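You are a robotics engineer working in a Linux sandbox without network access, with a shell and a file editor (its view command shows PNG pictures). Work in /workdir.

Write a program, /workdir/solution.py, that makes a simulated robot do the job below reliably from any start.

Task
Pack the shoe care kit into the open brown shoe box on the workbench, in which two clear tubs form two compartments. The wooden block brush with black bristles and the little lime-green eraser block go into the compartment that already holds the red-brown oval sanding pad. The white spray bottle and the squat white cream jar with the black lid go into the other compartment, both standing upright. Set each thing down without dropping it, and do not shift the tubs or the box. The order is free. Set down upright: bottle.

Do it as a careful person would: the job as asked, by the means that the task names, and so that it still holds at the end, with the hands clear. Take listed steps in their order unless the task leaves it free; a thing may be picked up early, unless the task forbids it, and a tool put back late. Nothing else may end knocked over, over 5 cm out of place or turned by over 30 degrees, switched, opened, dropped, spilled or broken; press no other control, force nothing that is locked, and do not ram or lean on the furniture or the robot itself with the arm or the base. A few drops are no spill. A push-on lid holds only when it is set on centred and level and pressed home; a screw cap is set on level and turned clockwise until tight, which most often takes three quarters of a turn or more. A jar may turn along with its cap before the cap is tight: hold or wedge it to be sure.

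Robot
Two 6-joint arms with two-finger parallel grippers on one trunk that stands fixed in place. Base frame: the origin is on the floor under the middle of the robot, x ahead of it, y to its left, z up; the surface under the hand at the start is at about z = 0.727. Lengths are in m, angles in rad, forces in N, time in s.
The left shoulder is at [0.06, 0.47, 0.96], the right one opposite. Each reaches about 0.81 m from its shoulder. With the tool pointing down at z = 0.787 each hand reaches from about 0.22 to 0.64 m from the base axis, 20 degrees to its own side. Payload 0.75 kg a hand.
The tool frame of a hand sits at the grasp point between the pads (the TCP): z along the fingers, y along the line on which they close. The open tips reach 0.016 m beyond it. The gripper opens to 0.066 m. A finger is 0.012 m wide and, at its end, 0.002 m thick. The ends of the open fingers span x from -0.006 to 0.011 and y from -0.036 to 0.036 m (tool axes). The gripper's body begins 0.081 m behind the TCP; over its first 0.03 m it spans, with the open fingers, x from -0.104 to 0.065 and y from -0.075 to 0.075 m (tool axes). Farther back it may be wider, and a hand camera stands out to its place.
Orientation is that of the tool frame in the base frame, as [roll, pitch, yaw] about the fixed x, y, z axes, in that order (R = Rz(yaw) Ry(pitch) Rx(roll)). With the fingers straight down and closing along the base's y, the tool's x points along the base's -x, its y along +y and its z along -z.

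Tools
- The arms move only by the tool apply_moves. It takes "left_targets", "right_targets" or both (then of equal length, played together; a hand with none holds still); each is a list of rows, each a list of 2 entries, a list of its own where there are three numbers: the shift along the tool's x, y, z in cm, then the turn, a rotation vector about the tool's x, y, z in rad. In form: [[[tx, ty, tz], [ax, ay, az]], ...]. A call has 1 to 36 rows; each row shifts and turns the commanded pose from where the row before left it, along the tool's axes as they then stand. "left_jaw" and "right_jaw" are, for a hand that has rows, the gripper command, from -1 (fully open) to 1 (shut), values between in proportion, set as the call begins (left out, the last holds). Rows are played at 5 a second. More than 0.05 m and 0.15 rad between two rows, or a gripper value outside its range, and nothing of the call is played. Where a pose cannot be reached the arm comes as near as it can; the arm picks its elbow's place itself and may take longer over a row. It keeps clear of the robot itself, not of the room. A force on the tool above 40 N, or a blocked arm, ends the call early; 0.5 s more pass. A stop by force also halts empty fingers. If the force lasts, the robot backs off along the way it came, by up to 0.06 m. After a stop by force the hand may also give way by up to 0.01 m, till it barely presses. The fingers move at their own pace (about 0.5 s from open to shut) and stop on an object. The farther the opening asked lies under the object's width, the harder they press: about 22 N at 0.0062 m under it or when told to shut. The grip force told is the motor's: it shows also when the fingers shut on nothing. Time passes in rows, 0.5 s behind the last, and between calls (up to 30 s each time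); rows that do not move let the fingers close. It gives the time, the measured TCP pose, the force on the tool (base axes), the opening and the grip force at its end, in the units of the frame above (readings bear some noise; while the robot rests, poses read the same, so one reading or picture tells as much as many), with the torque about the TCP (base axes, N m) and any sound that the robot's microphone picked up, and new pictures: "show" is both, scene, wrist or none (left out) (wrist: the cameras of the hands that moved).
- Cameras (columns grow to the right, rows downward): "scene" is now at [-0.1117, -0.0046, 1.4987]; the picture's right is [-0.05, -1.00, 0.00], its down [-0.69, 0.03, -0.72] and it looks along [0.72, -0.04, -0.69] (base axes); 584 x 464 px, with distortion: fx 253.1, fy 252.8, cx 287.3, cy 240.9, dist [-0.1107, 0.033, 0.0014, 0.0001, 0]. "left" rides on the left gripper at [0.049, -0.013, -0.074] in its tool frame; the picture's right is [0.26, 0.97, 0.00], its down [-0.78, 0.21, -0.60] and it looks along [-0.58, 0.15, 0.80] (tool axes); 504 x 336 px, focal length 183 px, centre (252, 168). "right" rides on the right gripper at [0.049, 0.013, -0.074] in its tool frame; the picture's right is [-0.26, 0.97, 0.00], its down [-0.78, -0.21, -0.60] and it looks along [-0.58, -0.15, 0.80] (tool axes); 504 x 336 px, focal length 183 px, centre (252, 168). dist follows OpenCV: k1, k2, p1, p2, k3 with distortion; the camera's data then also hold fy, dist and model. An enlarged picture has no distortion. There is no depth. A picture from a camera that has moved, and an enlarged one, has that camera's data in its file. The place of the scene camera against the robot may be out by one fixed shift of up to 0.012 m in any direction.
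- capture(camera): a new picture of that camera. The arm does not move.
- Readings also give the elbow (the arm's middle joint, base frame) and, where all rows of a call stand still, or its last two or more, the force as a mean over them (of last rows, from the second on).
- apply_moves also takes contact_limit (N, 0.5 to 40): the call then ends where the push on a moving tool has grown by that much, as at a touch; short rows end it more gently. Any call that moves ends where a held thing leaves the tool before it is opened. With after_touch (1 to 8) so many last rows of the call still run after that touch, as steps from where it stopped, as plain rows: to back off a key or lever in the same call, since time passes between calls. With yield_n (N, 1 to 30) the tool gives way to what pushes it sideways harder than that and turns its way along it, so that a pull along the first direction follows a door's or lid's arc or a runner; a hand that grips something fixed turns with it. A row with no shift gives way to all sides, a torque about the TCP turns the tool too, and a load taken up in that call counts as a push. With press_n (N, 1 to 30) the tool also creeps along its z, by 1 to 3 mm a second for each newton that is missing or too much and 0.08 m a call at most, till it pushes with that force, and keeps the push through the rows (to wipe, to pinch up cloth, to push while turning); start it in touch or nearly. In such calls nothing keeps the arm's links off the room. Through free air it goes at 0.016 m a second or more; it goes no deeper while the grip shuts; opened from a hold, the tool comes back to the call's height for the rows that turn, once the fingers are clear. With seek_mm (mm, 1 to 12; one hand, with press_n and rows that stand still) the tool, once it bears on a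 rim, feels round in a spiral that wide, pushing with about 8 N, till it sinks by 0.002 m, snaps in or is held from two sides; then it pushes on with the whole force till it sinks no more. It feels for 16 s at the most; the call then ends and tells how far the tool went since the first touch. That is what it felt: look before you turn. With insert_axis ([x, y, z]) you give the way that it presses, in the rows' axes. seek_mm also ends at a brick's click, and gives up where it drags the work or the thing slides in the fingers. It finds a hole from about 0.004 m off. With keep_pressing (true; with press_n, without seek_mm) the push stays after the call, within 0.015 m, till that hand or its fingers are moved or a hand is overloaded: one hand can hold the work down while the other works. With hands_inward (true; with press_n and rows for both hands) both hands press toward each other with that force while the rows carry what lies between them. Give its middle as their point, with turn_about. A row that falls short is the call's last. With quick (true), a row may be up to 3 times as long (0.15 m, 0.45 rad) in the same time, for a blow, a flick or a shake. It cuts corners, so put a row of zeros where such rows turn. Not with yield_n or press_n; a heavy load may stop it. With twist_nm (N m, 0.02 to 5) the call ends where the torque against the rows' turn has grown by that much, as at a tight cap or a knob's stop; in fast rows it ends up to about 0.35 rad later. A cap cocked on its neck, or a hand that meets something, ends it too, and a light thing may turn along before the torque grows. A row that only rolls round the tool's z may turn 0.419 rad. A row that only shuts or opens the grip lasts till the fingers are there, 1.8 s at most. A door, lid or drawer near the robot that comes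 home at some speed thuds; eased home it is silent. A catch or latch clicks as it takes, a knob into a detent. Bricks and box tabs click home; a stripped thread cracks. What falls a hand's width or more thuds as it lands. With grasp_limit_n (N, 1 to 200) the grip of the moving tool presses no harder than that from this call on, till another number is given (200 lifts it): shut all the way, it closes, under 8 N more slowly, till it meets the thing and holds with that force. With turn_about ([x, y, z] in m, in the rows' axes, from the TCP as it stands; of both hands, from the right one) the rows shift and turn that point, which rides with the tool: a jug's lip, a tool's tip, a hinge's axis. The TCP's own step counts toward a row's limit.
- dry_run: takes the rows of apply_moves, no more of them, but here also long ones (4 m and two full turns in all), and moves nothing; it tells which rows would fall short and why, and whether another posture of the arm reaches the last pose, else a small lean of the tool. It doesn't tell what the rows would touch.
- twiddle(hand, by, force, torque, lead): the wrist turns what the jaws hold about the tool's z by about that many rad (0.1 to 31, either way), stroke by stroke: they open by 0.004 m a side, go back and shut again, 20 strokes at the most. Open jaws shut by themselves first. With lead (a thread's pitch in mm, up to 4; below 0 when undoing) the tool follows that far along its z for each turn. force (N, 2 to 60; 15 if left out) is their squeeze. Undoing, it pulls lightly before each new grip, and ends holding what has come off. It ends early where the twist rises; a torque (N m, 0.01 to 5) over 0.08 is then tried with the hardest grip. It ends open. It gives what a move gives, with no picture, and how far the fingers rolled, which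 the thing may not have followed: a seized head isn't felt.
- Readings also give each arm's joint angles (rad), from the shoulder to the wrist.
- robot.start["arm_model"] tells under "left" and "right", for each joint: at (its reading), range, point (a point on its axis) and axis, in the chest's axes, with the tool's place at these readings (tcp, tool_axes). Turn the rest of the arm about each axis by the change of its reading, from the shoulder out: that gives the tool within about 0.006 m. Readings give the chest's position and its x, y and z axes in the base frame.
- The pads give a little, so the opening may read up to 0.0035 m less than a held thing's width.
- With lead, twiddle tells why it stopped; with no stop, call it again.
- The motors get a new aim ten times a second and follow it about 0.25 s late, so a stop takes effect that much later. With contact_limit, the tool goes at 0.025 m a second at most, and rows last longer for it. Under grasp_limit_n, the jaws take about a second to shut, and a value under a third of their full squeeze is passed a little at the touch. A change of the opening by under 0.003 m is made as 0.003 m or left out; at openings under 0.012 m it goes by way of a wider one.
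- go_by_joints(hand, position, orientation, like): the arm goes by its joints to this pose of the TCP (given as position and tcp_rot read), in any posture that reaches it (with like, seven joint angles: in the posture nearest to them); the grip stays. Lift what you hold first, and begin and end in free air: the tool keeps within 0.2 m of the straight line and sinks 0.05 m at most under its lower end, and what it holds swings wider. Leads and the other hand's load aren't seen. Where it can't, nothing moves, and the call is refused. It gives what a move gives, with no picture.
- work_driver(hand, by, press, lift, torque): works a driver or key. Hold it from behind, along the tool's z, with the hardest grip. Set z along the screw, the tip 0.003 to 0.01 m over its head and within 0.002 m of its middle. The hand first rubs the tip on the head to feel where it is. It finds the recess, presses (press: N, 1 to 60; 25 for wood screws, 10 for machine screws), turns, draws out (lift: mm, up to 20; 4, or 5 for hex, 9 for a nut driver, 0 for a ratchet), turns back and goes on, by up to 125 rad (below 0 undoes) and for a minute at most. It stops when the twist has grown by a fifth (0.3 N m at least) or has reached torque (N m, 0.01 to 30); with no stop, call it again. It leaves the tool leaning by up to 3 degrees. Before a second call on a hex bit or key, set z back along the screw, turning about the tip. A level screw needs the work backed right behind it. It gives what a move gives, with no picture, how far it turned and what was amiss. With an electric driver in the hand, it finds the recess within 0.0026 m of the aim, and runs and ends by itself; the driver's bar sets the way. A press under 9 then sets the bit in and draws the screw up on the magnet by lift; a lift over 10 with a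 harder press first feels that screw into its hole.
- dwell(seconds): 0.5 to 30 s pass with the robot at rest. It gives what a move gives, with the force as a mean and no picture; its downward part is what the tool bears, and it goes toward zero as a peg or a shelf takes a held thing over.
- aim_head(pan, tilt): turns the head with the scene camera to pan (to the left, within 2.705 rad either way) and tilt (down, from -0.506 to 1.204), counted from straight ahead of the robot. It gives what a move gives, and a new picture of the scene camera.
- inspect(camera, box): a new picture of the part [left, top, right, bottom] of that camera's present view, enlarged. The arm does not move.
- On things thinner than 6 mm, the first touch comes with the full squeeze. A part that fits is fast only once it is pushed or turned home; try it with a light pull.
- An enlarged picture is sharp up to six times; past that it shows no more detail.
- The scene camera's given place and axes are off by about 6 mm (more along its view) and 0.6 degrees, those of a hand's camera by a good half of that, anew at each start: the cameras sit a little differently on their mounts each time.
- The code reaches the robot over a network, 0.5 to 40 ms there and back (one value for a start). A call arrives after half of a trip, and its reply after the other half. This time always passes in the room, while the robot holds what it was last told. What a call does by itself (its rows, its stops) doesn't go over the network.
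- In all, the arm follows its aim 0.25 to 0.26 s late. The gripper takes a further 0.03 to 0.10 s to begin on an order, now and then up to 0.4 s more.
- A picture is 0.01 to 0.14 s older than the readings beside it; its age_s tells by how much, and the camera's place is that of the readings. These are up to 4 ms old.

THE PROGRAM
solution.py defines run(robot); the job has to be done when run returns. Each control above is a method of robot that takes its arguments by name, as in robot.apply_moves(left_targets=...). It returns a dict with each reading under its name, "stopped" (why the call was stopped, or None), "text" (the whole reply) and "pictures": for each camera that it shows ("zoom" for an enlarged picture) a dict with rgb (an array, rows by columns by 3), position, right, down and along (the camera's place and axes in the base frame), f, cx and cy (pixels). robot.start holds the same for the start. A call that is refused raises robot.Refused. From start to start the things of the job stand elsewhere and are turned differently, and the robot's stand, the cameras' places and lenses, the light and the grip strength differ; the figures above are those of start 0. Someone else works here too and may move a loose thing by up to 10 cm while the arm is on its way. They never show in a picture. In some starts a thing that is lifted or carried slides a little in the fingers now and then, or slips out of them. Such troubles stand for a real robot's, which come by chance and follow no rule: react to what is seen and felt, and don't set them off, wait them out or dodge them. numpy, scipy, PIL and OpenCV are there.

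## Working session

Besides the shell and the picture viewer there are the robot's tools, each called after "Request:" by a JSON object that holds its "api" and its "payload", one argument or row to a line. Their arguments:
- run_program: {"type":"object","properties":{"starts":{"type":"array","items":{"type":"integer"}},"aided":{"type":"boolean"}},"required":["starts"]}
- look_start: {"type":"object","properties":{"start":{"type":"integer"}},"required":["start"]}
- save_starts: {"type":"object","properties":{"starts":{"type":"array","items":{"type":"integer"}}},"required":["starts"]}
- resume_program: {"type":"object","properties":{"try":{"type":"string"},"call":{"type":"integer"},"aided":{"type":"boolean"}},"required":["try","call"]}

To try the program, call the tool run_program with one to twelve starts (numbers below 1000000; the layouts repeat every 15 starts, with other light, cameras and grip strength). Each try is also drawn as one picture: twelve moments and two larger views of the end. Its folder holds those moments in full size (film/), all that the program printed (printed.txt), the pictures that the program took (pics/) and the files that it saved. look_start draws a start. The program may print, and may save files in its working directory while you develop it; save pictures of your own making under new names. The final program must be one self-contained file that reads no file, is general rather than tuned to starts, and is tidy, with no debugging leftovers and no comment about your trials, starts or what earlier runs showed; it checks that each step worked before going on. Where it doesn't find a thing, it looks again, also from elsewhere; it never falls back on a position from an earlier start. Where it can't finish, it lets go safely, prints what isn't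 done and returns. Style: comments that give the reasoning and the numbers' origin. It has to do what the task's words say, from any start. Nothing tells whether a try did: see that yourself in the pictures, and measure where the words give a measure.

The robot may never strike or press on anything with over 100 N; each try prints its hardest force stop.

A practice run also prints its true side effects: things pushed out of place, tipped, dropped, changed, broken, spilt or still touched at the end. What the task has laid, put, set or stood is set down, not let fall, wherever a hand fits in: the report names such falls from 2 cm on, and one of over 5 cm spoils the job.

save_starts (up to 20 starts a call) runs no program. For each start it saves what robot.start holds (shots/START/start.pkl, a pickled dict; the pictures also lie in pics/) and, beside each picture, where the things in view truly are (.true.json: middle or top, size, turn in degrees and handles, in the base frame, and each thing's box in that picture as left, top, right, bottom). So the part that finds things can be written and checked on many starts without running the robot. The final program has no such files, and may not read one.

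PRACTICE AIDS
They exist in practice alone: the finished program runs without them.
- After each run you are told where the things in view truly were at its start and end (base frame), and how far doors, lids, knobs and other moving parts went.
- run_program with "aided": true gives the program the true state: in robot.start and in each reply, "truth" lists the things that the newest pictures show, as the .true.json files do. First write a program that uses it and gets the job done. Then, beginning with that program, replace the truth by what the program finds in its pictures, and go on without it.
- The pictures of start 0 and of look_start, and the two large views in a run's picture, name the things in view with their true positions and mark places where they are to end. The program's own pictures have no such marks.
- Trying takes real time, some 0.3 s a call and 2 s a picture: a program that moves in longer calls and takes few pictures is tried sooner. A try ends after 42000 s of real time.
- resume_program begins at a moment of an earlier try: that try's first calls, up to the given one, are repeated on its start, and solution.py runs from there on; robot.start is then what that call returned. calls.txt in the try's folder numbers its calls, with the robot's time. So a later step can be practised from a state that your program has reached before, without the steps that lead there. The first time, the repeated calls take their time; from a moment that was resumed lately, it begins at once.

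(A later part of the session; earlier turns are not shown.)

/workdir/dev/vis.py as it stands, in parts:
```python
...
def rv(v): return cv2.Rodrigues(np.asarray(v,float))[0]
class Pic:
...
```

View /tmp/o.png

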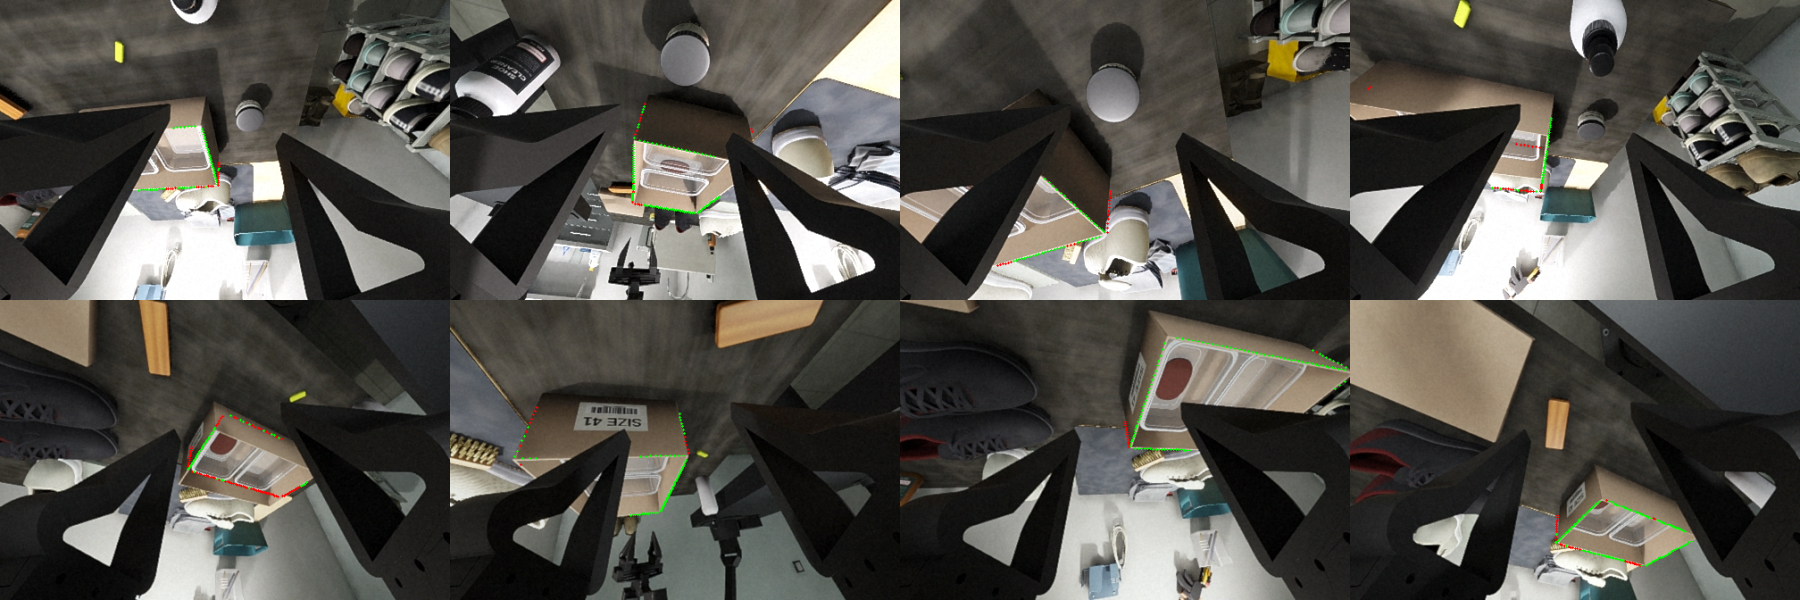

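```bash
cd /workdir && cat > /tmp/b.py <<'E'
import sys; sys.path.insert(0,'/workdir/dev')
from vis import *
out=pickle.load(open('/tmp/fits.pkl','rb'))
def chain(m,q):
    R=np.eye(3); t=np.zeros(3); A=[];P=[]
    for i in (0,1,3,4,5,6):
        a=R@m['axis'][i]; p=R@m['point'][i]+t; A.append(a);P.append(p+[0,0,.96])
        D=rv(a*(q[i]-m['at'][i])); R=D@R; t=D@(t-p)+p
    return np.array(A),np.array(P),R@m['tcp']+t+[0,0,.96]
def run(key,sig,verbose=False):
    h=key[1]; V=[v for v in out[key] if v['q']>.62]
    med=np.median([Rot.from_matrix(v['R']@v['R0'].T).as_rotvec() for v in V],0)
    V=[v for v in V if np.linalg.norm(Rot.from_matrix(v['R']@v['R0'].T).as_rotvec()-med)<.04]
    for v in V:
        v['A'],v['J'],tcp=chain(v['model'],v['r'][h+'_joint angles']); v['p']=np.array(v['r'][h+'_position']); v['Rt']=Rot.from_euler('xyz',v['r'][h+'_tcp_rot']).as_matrix()
        v['fk']=tcp-v['p']
    def pose(x,v):
        dq=x[:6].copy()
        lev=lambda j,p: np.cross(p-v['J'][j],[0,0,-1.])@v['A'][j]
        dq[1]+=x[12]*lev(1,.6*v['J'][4]+.4*v['J'][2])/.4; dq[2]+=x[13]*lev(2,v['J'][4])/.3; dq[3]+=x[14]*lev(3,v['p'])/.1; dq[4]+=x[15]*lev(4,v['p'])/.1
        w=dq@v['A']+x[16:19]; dt=dq@np.cross(v['A'],v['t0']-v['J'])+np.cross(x[16:19],v['t0']-v['p'])+x[19:22]
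        return rv(w)@v['R0']@rv(x[6:9]), v['t0']+dt+v['Rt']@x[9:12]
    def res(x,split=False):
        o=[]
        for v in V:
            R,t=pose(x*sig,v); P=(v['P']-t)@R; uv=182.9*P[:,:2]/P[:,2:]+[251.5,167.5]
            k=v['w']>.3; o.append(((uv-v['uv'])*v['n']).sum(1)[k])
        return o if split else np.r_[np.concatenate(o)/.7,x]
    s=least_squares(res,np.zeros(len(sig)),loss='soft_l1'); x=s.x*sig
    r=[np.sqrt(np.mean(a**2)) for a in res(s.x,True)]
    print(key,'rms %.2f max %.2f'%(np.mean(r),max(r)),'dq',np.degrees(x[:6]).round(1),'cam',np.degrees(x[6:9]).round(1),(x[9:12]*1e3).round(1),'sag',np.degrees(x[12:16]).round(1),'W',np.degrees(x[16:19]).round(1),(x[19:]*1e3).round(1))
e=1e-7
for name,sig in (('const',[e]*6+[.007]*3+[.004]*3+[e]*4+[.05]*3+[.01]*3),('joints',[.03]*6+[.007]*3+[.004]*3+[e]*10),('joints+sag',[.03]*6+[.007]*3+[.004]*3+[.02]*4+[e]*6),('all',[.03]*6+[.007]*3+[.004]*3+[.02]*4+[.03]*3+[.01]*3)):
    print(name)
    for k in out: run(k,np.array(sig))
print(np.abs([v['fk'] for v in out[(0,'left')] if 'fk' in v]).max(0))
E
time python3 /tmp/b.py
```

```text
const
(0, 'left') rms 1.84 max 3.63 dq [-0.  0.  0.  0.  0.  0.] cam [1.1 0.7 0.5] [-2.7 13.  12.1] sag [ 0.  0. -0.  0.] W [-2.9  6.2  3.7] [-6.4  6.5 19.1]
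(0, 'right') rms 0.45 max 1.07 dq [-0.  0. -0.  0. -0.  0.] cam [ 0.8 -0.3  0.8] [ 1.4  1.2 -6. ] sag [ 0. -0.  0. -0.] W [ 0.8 -0.8 -0.1] [-0.9  2.7 -1.2]
(1, 'left') rms 0.61 max 0.91 dq [-0.  0.  0. -0.  0.  0.] cam [-0.9  0.2 -0.5] [ 0.  -1.7  3.8] sag [ 0.  0. -0.  0.] W [ 2.5  1.3 -2.1] [ 0.9  4.  -0.8]
(1, 'right') rms 0.98 max 2.44 dq [-0.  0.  0.  0.  0. -0.] cam [-0.5 -1.   1.3] [ 0.3 -3.2 -0.2] sag [ 0.  0. -0.  0.] W [ 0.2  3.5 -3.1] [-0.6 -2.2  4.1]
(12, 'left') rms 1.02 max 1.59 dq [-0. -0. -0. -0. -0. -0.] cam [ 0.7  4.2 -5. ] [-4.3 -7.9 -8.4] sag [ 0. -0.  0. -0.] W [ 0.6 -4.5 -5.2] [-0.3 -2.5 -9.4]
(12, 'right') rms 1.12 max 2.03 dq [-0.  0.  0. -0.  0. -0.] cam [-0.2 -1.7  2.4] [-6.1  7.4 -2. ] sag [ 0.  0. -0.  0.] W [-2.8  0.4  3.6] [ 0.7 -5.5 -3.4]
(14, 'left') rms 0.53 max 0.83 dq [-0.  0.  0. -0.  0.  0.] cam [-0.6  1.6 -1.3] [-3.6 -1.4  1.5] sag [0. 0. 0. 0.] W [ 1.8 -0.2 -2.8] [ 1.2  1.  -3.8]
(14, 'right') rms 0.47 max 0.76 dq [0. 0. 0. 0. 0. 0.] cam [-0.   0.9 -0.6] [-1.6 -0.2 -0.8] sag [ 0.  0. -0.  0.] W [ 0.4  1.3 -2.1] [-1.3  0.2  3.6]
joints
(0, 'left') rms 0.84 max 3.53 dq [-1.8  0.5 -1.3  3.8  3.8  1.5] cam [ 0.7 -0.3  0. ] [-0.6  8.  -2.2] sag [-0.  0.  0.  0.] W [-0.  0. -0.] [ 0. -0. -0.]
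(0, 'right') rms 0.31 max 0.46 dq [ 0.1  0.1  0.1  0.1 -0.6  0.8] cam [0.3 0.1 0.2] [ 2.1  2.  -6. ] sag [ 0. -0.  0. -0.] W [ 0. -0. -0.] [-0. -0.  0.]
(1, 'left') rms 0.34 max 0.60 dq [ 0.2  0.3 -0.5 -0.9  1.3 -0.9] cam [ 0.6 -0.   0.1] [-1.4  1.2  3. ] sag [-0.  0.  0.  0.] W [0. 0. 0.] [ 0. -0. -0.]
(1, 'right') rms 0.48 max 0.86 dq [-0.9  0.2 -0.5  1.7  1.5  3.6] cam [ 0.4 -0.1 -0.1] [-0.4 -2.8 -2.8] sag [-0.  0.  0.  0.] W [0. 0. 0.] [ 0.  0. -0.]
(12, 'left') rms 0.40 max 0.57 dq [ 1.1  0.4 -0.2 -2.2 -1.1  3. ] cam [-0.4  0.1 -0.1] [ 2.2 -1.7 -4.7] sag [ 0. -0.  0.  0.] W [-0. -0.  0.] [-0.  0.  0.]
(12, 'right') rms 0.38 max 0.55 dq [ 0.5  0.7 -0.9 -1.8  1.6  0.6] cam [ 0.8 -0.  -0.1] [-3.8  2.5 -1.2] sag [-0.  0.  0.  0.] W [-0. -0. -0.] [ 0.  0. -0.]
(14, 'left') rms 0.32 max 0.40 dq [ 0.4  0.5 -0.5 -1.2  0.5 -0.1] cam [0.3 0.5 0.2] [-3.4  2.   2.3] sag [-0.  0.  0.  0.] W [0. 0. 0.] [ 0. -0. -0.]
(14, 'right') rms 0.25 max 0.34 dq [-0.4  0.2 -0.2  0.9  0.5  0.4] cam [0.1 0.3 0.2] [-2.6  1.7 -3.8] sag [ 0.  0.  0. -0.] W [ 0. -0.  0.] [-0. -0.  0.]
joints+sag
(0, 'left') rms 0.68 max 3.08 dq [-1.7  1.6 -2.9  3.7  3.7  1.6] cam [ 0.1 -0.5 -0. ] [ 0.1  8.  -3.1] sag [-0.7  1.5  0.2 -0. ] W [-0.  0.  0.] [0. 0. 0.]
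(0, 'right') rms 0.27 max 0.42 dq [ 0.1 -0.2 -0.1  0.2 -0.5  0.8] cam [0.4 0.1 0.1] [ 1.9  2.2 -5.7] sag [ 0.3  0.1  0.1 -0. ] W [ 0. -0.  0.] [-0.  0.  0.]
(1, 'left') rms 0.28 max 0.42 dq [ 0.3  0.7 -1.3 -1.   1.  -0.9] cam [ 0.4 -0.1  0. ] [-1.8  1.3  3.2] sag [-0.3  1.1 -0.1  0.1] W [ 0.  0. -0.] [ 0. -0.  0.]
(1, 'right') rms 0.43 max 1.08 dq [-0.8  0.7 -1.6  1.7  1.5  3.5] cam [ 0.1 -0.   0. ] [-0.6 -3.2 -2.5] sag [-0.3  1.1  0.3  0.1] W [0. 0. 0.] [ 0. -0.  0.]
(12, 'left') rms 0.34 max 0.49 dq [ 1.1 -0.3  0.  -2.1 -1.2  3. ] cam [-0.2  0.2  0. ] [ 1.3 -1.7 -3.1] sag [ 0.4 -0.   0.2  0.2] W [0. 0. 0.] [-0. -0.  0.]
(12, 'right') rms 0.30 max 0.48 dq [ 0.5  1.  -1.5 -1.9  1.4  0.7] cam [ 0.5  0.  -0.1] [-4.   2.4 -0.8] sag [-0.3  0.7  0.1  0.2] W [-0. -0. -0.] [0. 0. 0.]
(14, 'left') rms 0.30 max 0.37 dq [ 0.5  0.4 -0.2 -1.2  0.3 -0. ] cam [0.2 0.5 0.2] [-4.1  2.2  3.4] sag [-0.1 -0.   0.   0.3] W [0. 0. 0.] [ 0. -0.  0.]
(14, 'right') rms 0.24 max 0.32 dq [-0.4  0.2 -0.3  1.   0.7  0.3] cam [0.1 0.3 0.2] [-2.5  1.7 -3.7] sag [ 0.1 -0.   0.2 -0. ] W [ 0.  0. -0.] [-0.  0.  0.]
all
(0, 'left') rms 0.46 max 2.65 dq [-0.7  0.3 -1.2  3.2  3.3  0.8] cam [ 0.3 -0.  -0. ] [0.1 4.4 0.5] sag [ 0.   0.6 -0.   0.3] W [-0.6  1.   1.4] [9.9 5.6 2.7]
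(0, 'right') rms 0.23 max 0.29 dq [-0.2  0.6 -0.8  0.3 -0.4  1.1] cam [0.4 0.1 0.2] [ 2.1  1.4 -4.5] sag [-0.1  0.3  0.2  0. ] W [-0.2 -0.2  0.5] [-3.9  0.6  2.8]
(1, 'left') rms 0.24 max 0.41 dq [ 0.1  0.2  0.1 -0.7  0.9 -0.8] cam [ 0.4 -0.1 -0. ] [-0.2  1.2  4.7] sag [-0.   0.3  0.1  0.1] W [ 0.  -0.5 -0.4] [ 3.9 -2.5  3.9]
(1, 'right') rms 0.34 max 0.71 dq [-0.6  0.5 -0.6  1.6  1.3  3.6] cam [ 0.2 -0.2 -0. ] [ 0.4 -2.2 -1.2] sag [-0.1  0.7  0.3  0.1] W [ 0.4 -0.1  0.1] [ 4.8 -0.3  5.6]
(12, 'left') rms 0.26 max 0.40 dq [ 0.6  0.5 -0.6 -2.2 -1.2  2.7] cam [-0.2  0.1 -0.1] [ 1.6  0.8 -1.5] sag [-0.   0.4  0.3  0.1] W [-0.1 -0.3 -0.1] [-5.8 -4.2  4. ]
(12, 'right') rms 0.24 max 0.30 dq [ 0.5  0.5 -0.5 -1.7  1.2  0.5] cam [0.5 0.  0. ] [-2.6  2.7  0.9] sag [-0.1  0.4  0.2  0.1] W [-0.  -0.1 -0. ] [3.5 1.6 3.5]
(14, 'left') rms 0.29 max 0.38 dq [ 0.3  0.4  0.1 -1.1  0.1  0.1] cam [0.1 0.4 0.2] [-2.8  2.7  5. ] sag [-0.1  0.   0.1  0.2] W [ 0.  -0.2 -0.2] [ 0.6 -2.3  3.9]
(14, 'right') rms 0.23 max 0.31 dq [-0.4  0.5 -0.4  0.9  0.7  0.3] cam [0.1 0.3 0.2] [-2.1  1.4 -2.5] sag [-0.1 -0.1  0.2  0. ] W [ 0.1 -0.   0. ] [-1.   0.4  2.7]
[0.0003 0.0004 0.0005]
real	0m22.134s
user	0m42.672s
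sys	0m0.116s
```

```bash
cd /workdir && cat > /tmp/c.py <<'E'
import sys; sys.path.insert(0,'/workdir/dev')
from vis import *
R0=np.diag([-1.,1,-1]); I=[0,1,3,4,5,6]
def ori(az,lean): return Rot.from_euler('yz',[-np.radians(lean),np.radians(az)]).as_matrix()@R0
def chain(m,q):
    R=np.eye(3); t=np.zeros(3); A=[];P=[]
    for k,i in enumerate(I):
        a=R@m['axis'][i]; p=R@m['point'][i]+t; A.append(a);P.append(p+[0,0,.96])
        D=rv(a*(q[k]-m['at'][i])); R=D@R; t=D@(t-p)+p
    return np.array(A),np.array(P),R@m['tcp']+t+[0,0,.96],R@np.array(m['tool_axes']).T
def ik(m,q,p,R):
    q=q.copy()
    for _ in range(8):
        A,P,t,M=chain(m,q); q+=np.linalg.solve(np.c_[np.cross(A,t-P),A].T,np.r_[p-t,Rot.from_matrix(R@M.T).as_rotvec()])
    return q
for s,h in ((1,'left'),(12,'right')):
    L=pickle.load(open(f'runs/003_start{s}/log.pkl','rb')); m=L[0][1]['arm_model'][h]; last=np.array(L[2][1][h+'_joint angles'])[I]
    print(s,h,L[0][1][h+'_tcp_rot'])
    for n,r,cmd in L[5:]:
        q=np.array(r[h+'_joint angles'])[I]; qc=ik(m,q,cmd[h][:3],ori(*cmd[h][3:]))
        print(' '.join('%5.2f'%v for v in q-last),'| cmd-meas mrad',' '.join('%5.1f'%v for v in 1000*(qc-q)),'| q',' '.join('%5.2f'%v for v in q[1:3])); last=q
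E
python3 /tmp/c.py
```

```text
1 left [3.131, -0.007, 3.14]
 1.03  0.36 -0.26 -0.09 -0.25  0.70 | cmd-meas mrad   4.0   7.8   2.1  -9.4 -22.7   8.6 | q -0.08  1.86
-0.05 -0.00  0.00  0.10 -0.03 -0.60 | cmd-meas mrad   0.2  -4.9  16.6  -3.2 -20.7  -1.0 | q -0.08  1.86
-0.11 -0.21  0.42  0.03 -0.46 -0.05 | cmd-meas mrad   0.8 -10.9  10.4  -4.3 -21.4   4.6 | q -0.29  2.29
-0.31  0.29 -0.35  0.26  0.25 -0.87 | cmd-meas mrad  -6.9  17.8 -10.1   4.1 -10.3 -10.1 | q  0.00  1.94
-0.08  0.27 -0.22  0.08  0.09 -0.46 | cmd-meas mrad  -2.5   4.1   0.9   3.0  -9.6  -6.2 | q  0.27  1.72
 0.03  0.18 -0.14  0.00  0.13 -0.47 | cmd-meas mrad   4.3   7.0  -5.5  -5.3 -10.3  -1.0 | q  0.45  1.59
 0.15 -0.02  0.01 -0.37 -0.07  0.82 | cmd-meas mrad   3.6 -13.2  -3.5  -7.9  -6.3   7.4 | q  0.43  1.60
-0.03 -0.16  0.31  0.12 -0.48  0.75 | cmd-meas mrad   2.7 -26.8   5.1  -7.4 -13.7  13.1 | q  0.28  1.91
 0.03  0.14 -0.31 -0.12  0.48  0.12 | cmd-meas mrad   5.6   7.9  -3.6  -7.2 -10.8  13.9 | q  0.41  1.60
 0.15 -0.28  0.13 -0.06 -0.18  0.35 | cmd-meas mrad   4.9 -21.4   2.6  -8.4 -14.7  13.0 | q  0.14  1.73
 0.15  0.10 -0.05 -0.20 -0.11  0.44 | cmd-meas mrad   5.6   9.9   0.0 -11.3 -16.0  17.7 | q  0.24  1.68
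 0.13 -0.01 -0.04  0.24  0.45  0.35 | cmd-meas mrad   1.0 -24.7  -0.3   5.6 -11.8  -0.9 | q  0.23  1.64
 0.25 -0.23  0.32 -0.35 -0.21  0.40 | cmd-meas mrad   4.8 -14.5   6.9 -10.2 -16.3  11.9 | q  0.00  1.97
-0.47 -0.27  0.24  0.36  0.12 -1.50 | cmd-meas mrad  13.0  -7.3   5.6  -5.2  -7.9  17.6 | q -0.27  2.20
 0.17  0.19 -0.33 -0.09 -0.01  0.72 | cmd-meas mrad  11.0  16.8 -13.9  -7.4  -8.7  13.6 | q -0.09  1.88
12 right [-3.133, -0.007, -3.14]
 1.03  0.35 -0.26 -0.10 -0.23  0.71 | cmd-meas mrad  -0.3   7.9   0.1  -0.3 -23.9   1.1 | q -0.08  1.86
-0.05  0.00  0.00  0.10 -0.03 -0.60 | cmd-meas mrad  -5.1  -6.6  12.5   0.9 -18.0  -4.4 | q -0.08  1.87
-0.11 -0.22  0.41  0.03 -0.45 -0.05 | cmd-meas mrad  -6.5  -6.4  12.3   4.9 -24.9  -6.0 | q -0.29  2.28
-0.33  0.30 -0.35  0.28  0.24 -0.89 | cmd-meas mrad   0.1  12.3  -8.4  -2.9  -6.6  -0.3 | q  0.01  1.94
-0.08  0.26 -0.20  0.07  0.09 -0.45 | cmd-meas mrad  -0.4   8.5  -8.5   1.0  -7.8  -3.3 | q  0.27  1.73
 0.03  0.18 -0.14 -0.00  0.12 -0.46 | cmd-meas mrad   1.5  14.2 -13.9  -3.2  -0.5  -8.0 | q  0.44  1.59
 0.15 -0.01  0.01 -0.37 -0.06  0.82 | cmd-meas mrad   2.6  -8.8  -9.0  -3.8  -6.3   3.3 | q  0.43  1.60
-0.04 -0.16  0.30  0.13 -0.47  0.74 | cmd-meas mrad   5.5 -19.3   7.7 -10.3 -18.9  13.7 | q  0.27  1.91
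 0.04  0.14 -0.30 -0.13  0.48  0.13 | cmd-meas mrad   2.5  10.2  -6.9  -2.2  -9.0   4.6 | q  0.41  1.60
 0.15 -0.27  0.12 -0.05 -0.17  0.34 | cmd-meas mrad   4.7 -21.1   9.3 -10.3 -18.0  12.6 | q  0.14  1.73
 0.16  0.10 -0.04 -0.20 -0.11  0.44 | cmd-meas mrad   3.3   9.1  -5.2 -13.2 -16.2  14.3 | q  0.24  1.69
 0.12 -0.01 -0.05  0.24  0.45  0.35 | cmd-meas mrad  -0.2 -24.7   6.9   5.6  -9.1  -0.2 | q  0.23  1.64
 0.26 -0.23  0.33 -0.36 -0.21  0.41 | cmd-meas mrad  -0.5 -16.5  10.0  -3.2 -16.7   0.5 | q  0.00  1.96
-0.46 -0.27  0.24  0.37  0.13 -1.49 | cmd-meas mrad  -3.4  -8.9  10.5  -2.2 -11.3  -5.8 | q -0.27  2.20
 0.16  0.20 -0.33 -0.10 -0.02  0.71 | cmd-meas mrad   1.7   7.9  -3.9  -3.3 -10.9   3.1 | q -0.08  1.87
```

```bash
cd /workdir && sed -i '/^for s,h in/,$d' /tmp/c.py && cat >> /tmp/c.py <<'E'
for s in (0,1,12,14):
  L=pickle.load(open(f'runs/003_start{s}/log.pkl','rb'))
  for h in('left','right'):
    m=L[0][1]['arm_model'][h]; Q=np.array([np.array(r[h+'_joint angles'])[I] for n,r,c in [L[2]]+L[5:]]); D=np.diff(Q,axis=0); Q=Q[1:]
    p0=np.array(L[0][1][h+'_position']); S=np.sign(D); W=abs(D)>.04
    def f(x):
        M=rv(x[:3]); E=np.array([ik(m,q,p0+x[3:6]+M@(c[h][:3]-p0),M@ori(*c[h][3:]))-q for q,(n,r,c) in zip(Q,L[5:])])
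        return np.r_[((E-S*x[6:12]-x[12:])*W).ravel()/.002,x[3:6]/.005]
    r=least_squares(f,np.zeros(18)); x=r.x*1e3
    print(s,h,'rot0',x[:3].round(0),'meas0',(1e3*Rot.from_matrix(Rot.from_euler('xyz',L[0][1][h+'_tcp_rot']).as_matrix()@R0).as_rotvec()).round(0),'p',x[3:6].round(0),'dead',x[6:12].round(0),'bias',x[12:].round(0),'res',(2*r.fun[:-3].reshape(-1,6).std(0)).round(1))
E
python3 /tmp/c.py
```

```text
0 left rot0 [-7.  9.  9.] meas0 [13.  9. -0.] p [ 1. -2.  3.] dead [ 1. 14.  8.  2.  4.  3.] bias [ -6.  -4.   0.  12. -10.  -1.] res [1.6 5.3 4.1 1.7 4.7 2.2]
0 right rot0 [12.  6. -7.] meas0 [-13.   9.  -0.] p [-1. -2.  7.] dead [ 3. 13.  6.  2.  5.  6.] bias [ -6. -19.   7.  13.  -8.  -5.] res [2.5 3.7 3.3 2.4 3.7 3.4]
1 left rot0 [-7.  8. -3.] meas0 [11.  7. -2.] p [-0.  1.  4.] dead [ 3. 14.  5.  3.  4.  5.] bias [-1. -6. -2.  8. -5. -5.] res [3.7 4.9 4.5 2.4 3.5 5.6]
1 right rot0 [ 8. -6.  5.] meas0 [-13.   7.  -0.] p [-3. -4. 11.] dead [ 4. 14.  5.  3.  4.  5.] bias [ -6. -30.  10.   4.  -2. -12.] res [3.  3.2 3.7 1.8 4.2 3.3]
12 left rot0 [-9.  7.  2.] meas0 [ 9. 12. -2.] p [-1.  1.  2.] dead [ 2. 15.  7.  1.  4.  4.] bias [ -4. -12.   8.  11. -12.  -5.] res [1.7 4.1 2.2 3.  3.6 3.7]
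12 right rot0 [15.  1. -5.] meas0 [-9.  7.  2.] p [-1. -2.  9.] dead [ 3. 13.  6.  2.  5.  5.] bias [ -6. -22.   1.  11.  -1.  -5.] res [1.4 3.3 3.3 2.8 3.2 3.3]
14 left rot0 [-3. 13.  4.] meas0 [14.  7.  1.] p [-1.  2.  1.] dead [ 1. 13.  5.  0.  4.  3.] bias [ -4. -10.  10.  11. -10.  -5.] res [2.4 3.7 3.3 1.8 4.5 3.6]
14 right rot0 [11. 11. -5.] meas0 [-9.  7. -1.] p [-0. -0.  3.] dead [ 3. 16.  6. -0.  6.  2.] bias [-6. -8.  1. 14. -6. -6.] res [2.  3.7 3.2 1.3 3.8 3. ]
```

```bash
cd /workdir && cat > /tmp/d.py <<'E'
import sys; sys.path.insert(0,'/workdir/dev')
from vis import *
N=None
obs={(0,'left'):[[(185,111),(185,127.5),(168.5,137.5),(77,287.5),(86,184),(97,285),(20,121.5)],[(306,141.5),(299,155),(312,170),(343.5,313.5),(373,234),(326,307),(420,205)]],
(1,'left'):[[(190.5,116),(191,133),(174,146),(74,319.5),N,(97,314),(20,132.5)],[(317,148),(309,162.5),(325,179),N,(400.5,257),(343,330),(450,224)]],
(0,'right'):[[(191.5,145),(199,158),(185,172),(154,307),(125,233),(171,300),(85,204)],[(305,115.5),(306,132),(319,141.5),(394,281),(379.5,186),(385,282),(430,127)]],
(1,'right'):[[(195.5,144),(202.5,157.5),(188.5,172.5),(157,316),(127,237),(174.5,308),(80,210)],[(314.5,114),(315,131),(331,141.5),(417.5,292),N,(405,292),(460,127.5)]]}
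def mount(r,h):
    R=Rot.from_euler('xyz',r[h+'_tcp_rot']).as_matrix(); p=Pic(r['pictures'][h]); return R.T@p.R,R.T@(p.t-r[h+'_position'])
M={k:mount(pickle.load(open(f'shots/{k[0]}/start.pkl','rb')),k[1]) for k in obs}
g=.034
def f(x):
    o=[]; P=np.c_[x[:10:2],np.full(5,g),x[1:10:2]]
    for i,k in enumerate(obs):
        c=x[13+6*i:19+6*i]; R=M[k][0]@rv(c[:3]); t=M[k][1]+c[3:]; o+=list(c/([.005]*3+[.003]*3))
        def px(p): q=(p-t)@R; return 182.9*q[:2]/q[2]+[252,168]
        for s,U in zip((-1,1),obs[k]):
            S=np.array([1,s,1])
            for p,u in zip(P,U):
                if u: o+=list(px(p*S)-u)
            for p,d,u in((P[1],[x[10],0,-.04],U[5]),(P[0],[x[11],x[12],-.04],U[6])):
                a,b=px(p*S),px((p+d)*S); e=(b-a)/np.linalg.norm(b-a); w=u-a; o.append(e[0]*w[1]-e[1]*w[0])
    return np.array(o)
s=least_squares(f,np.r_[.006,.016,-.006,.016,0,0,-.02,-.04,.01,-.02,-.02,.02,.015,np.zeros(24)])
print((s.x[:13]*1e3).round(1)); print((s.x[13:].reshape(4,6)*1e3).round(1), s.fun.std())
print([M[k][1] for k in M])
print(np.mean([mount(pickle.load(open(f'shots/{k}/start.pkl','rb')),'left')[1] for k in range(20)],0),np.std([mount(pickle.load(open(f'shots/{k}/start.pkl','rb')),'left')[1] for k in range(20)],0))
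c=s.x[13:19];k=(0,'left');R=M[k][0]@rv(c[:3]); t=M[k][1]+c[3:]
q=(np.array([s.x[0],0,s.x[1]])-t)@R; print('closed tip', 182.9*q[:2]/q[2]+[252,168], (1457-1168)/584*504,(1072-924)/584*504)
E
python3 /tmp/d.py
```

```text
[  6.4  18.8  -3.7  19.6   2.2  -3.2  -8.2 -57.8  14.  -46.2  -6.7  10.   11.1]
[[ -1.1  -8.8  -1.8   0.1   6.3  -0.9]
 [  6.3  -9.9 -10.7  -0.8   2.    4.7]
 [  4.6  13.5  11.8   0.9  -0.8  -3.4]
 [  3.5   8.    6.1  -0.2  -4.   -0.5]] 1.2384632817087886
[array([ 0.0472, -0.0134, -0.0737]), array([ 0.0473, -0.0134, -0.0738]), array([ 0.0483,  0.0131, -0.0741]), array([ 0.0483,  0.013 , -0.0742])]
[ 0.0472 -0.0133 -0.0738] [0.0001 0.0001 0.0001]
closed tip [247.3297 126.3974] 249.41095890410958 127.72602739726028
```

```bash
cd /workdir && sed -i 's/np.full(5,g)/g+np.r_[0,0,x[37:40]]/; s/\[x\[10\],0,-.04\]/[x[10],x[38]*.04\/.07,-.04]/; s/np.zeros(24)/np.zeros(27)/; s/s.x\[13:\].reshape/s.x[13:37].reshape/' /tmp/d.py && echo "print(s.x[37:]*1e3)" >> /tmp/d.py && python3 /tmp/d.py
```

```text
[  6.4  18.9  -3.7  19.7  -0.6   1.  -19.8 -54.3   8.  -41.5 -14.6   6.8  21.5]
[[-0.6 -0.8  1.5 -0.   4.6 -1.2]
 [-1.1  1.8 -3.1 -0.9 -0.4  5.8]
 [ 2.7  0.3  6.4  1.   2.2 -4.1]
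 [ 0.3  0.3  0.6 -0.1 -2.  -0.5]] 0.5879588334604229
[array([ 0.0472, -0.0134, -0.0737]), array([ 0.0473, -0.0134, -0.0738]), array([ 0.0483,  0.0131, -0.0741]), array([ 0.0483,  0.013 , -0.0742])]
[ 0.0472 -0.0133 -0.0738] [0.0001 0.0001 0.0001]
closed tip [248.8866 126.7203] 249.41095890410958 127.72602739726028
[2.0861 7.0672 6.2065]
```

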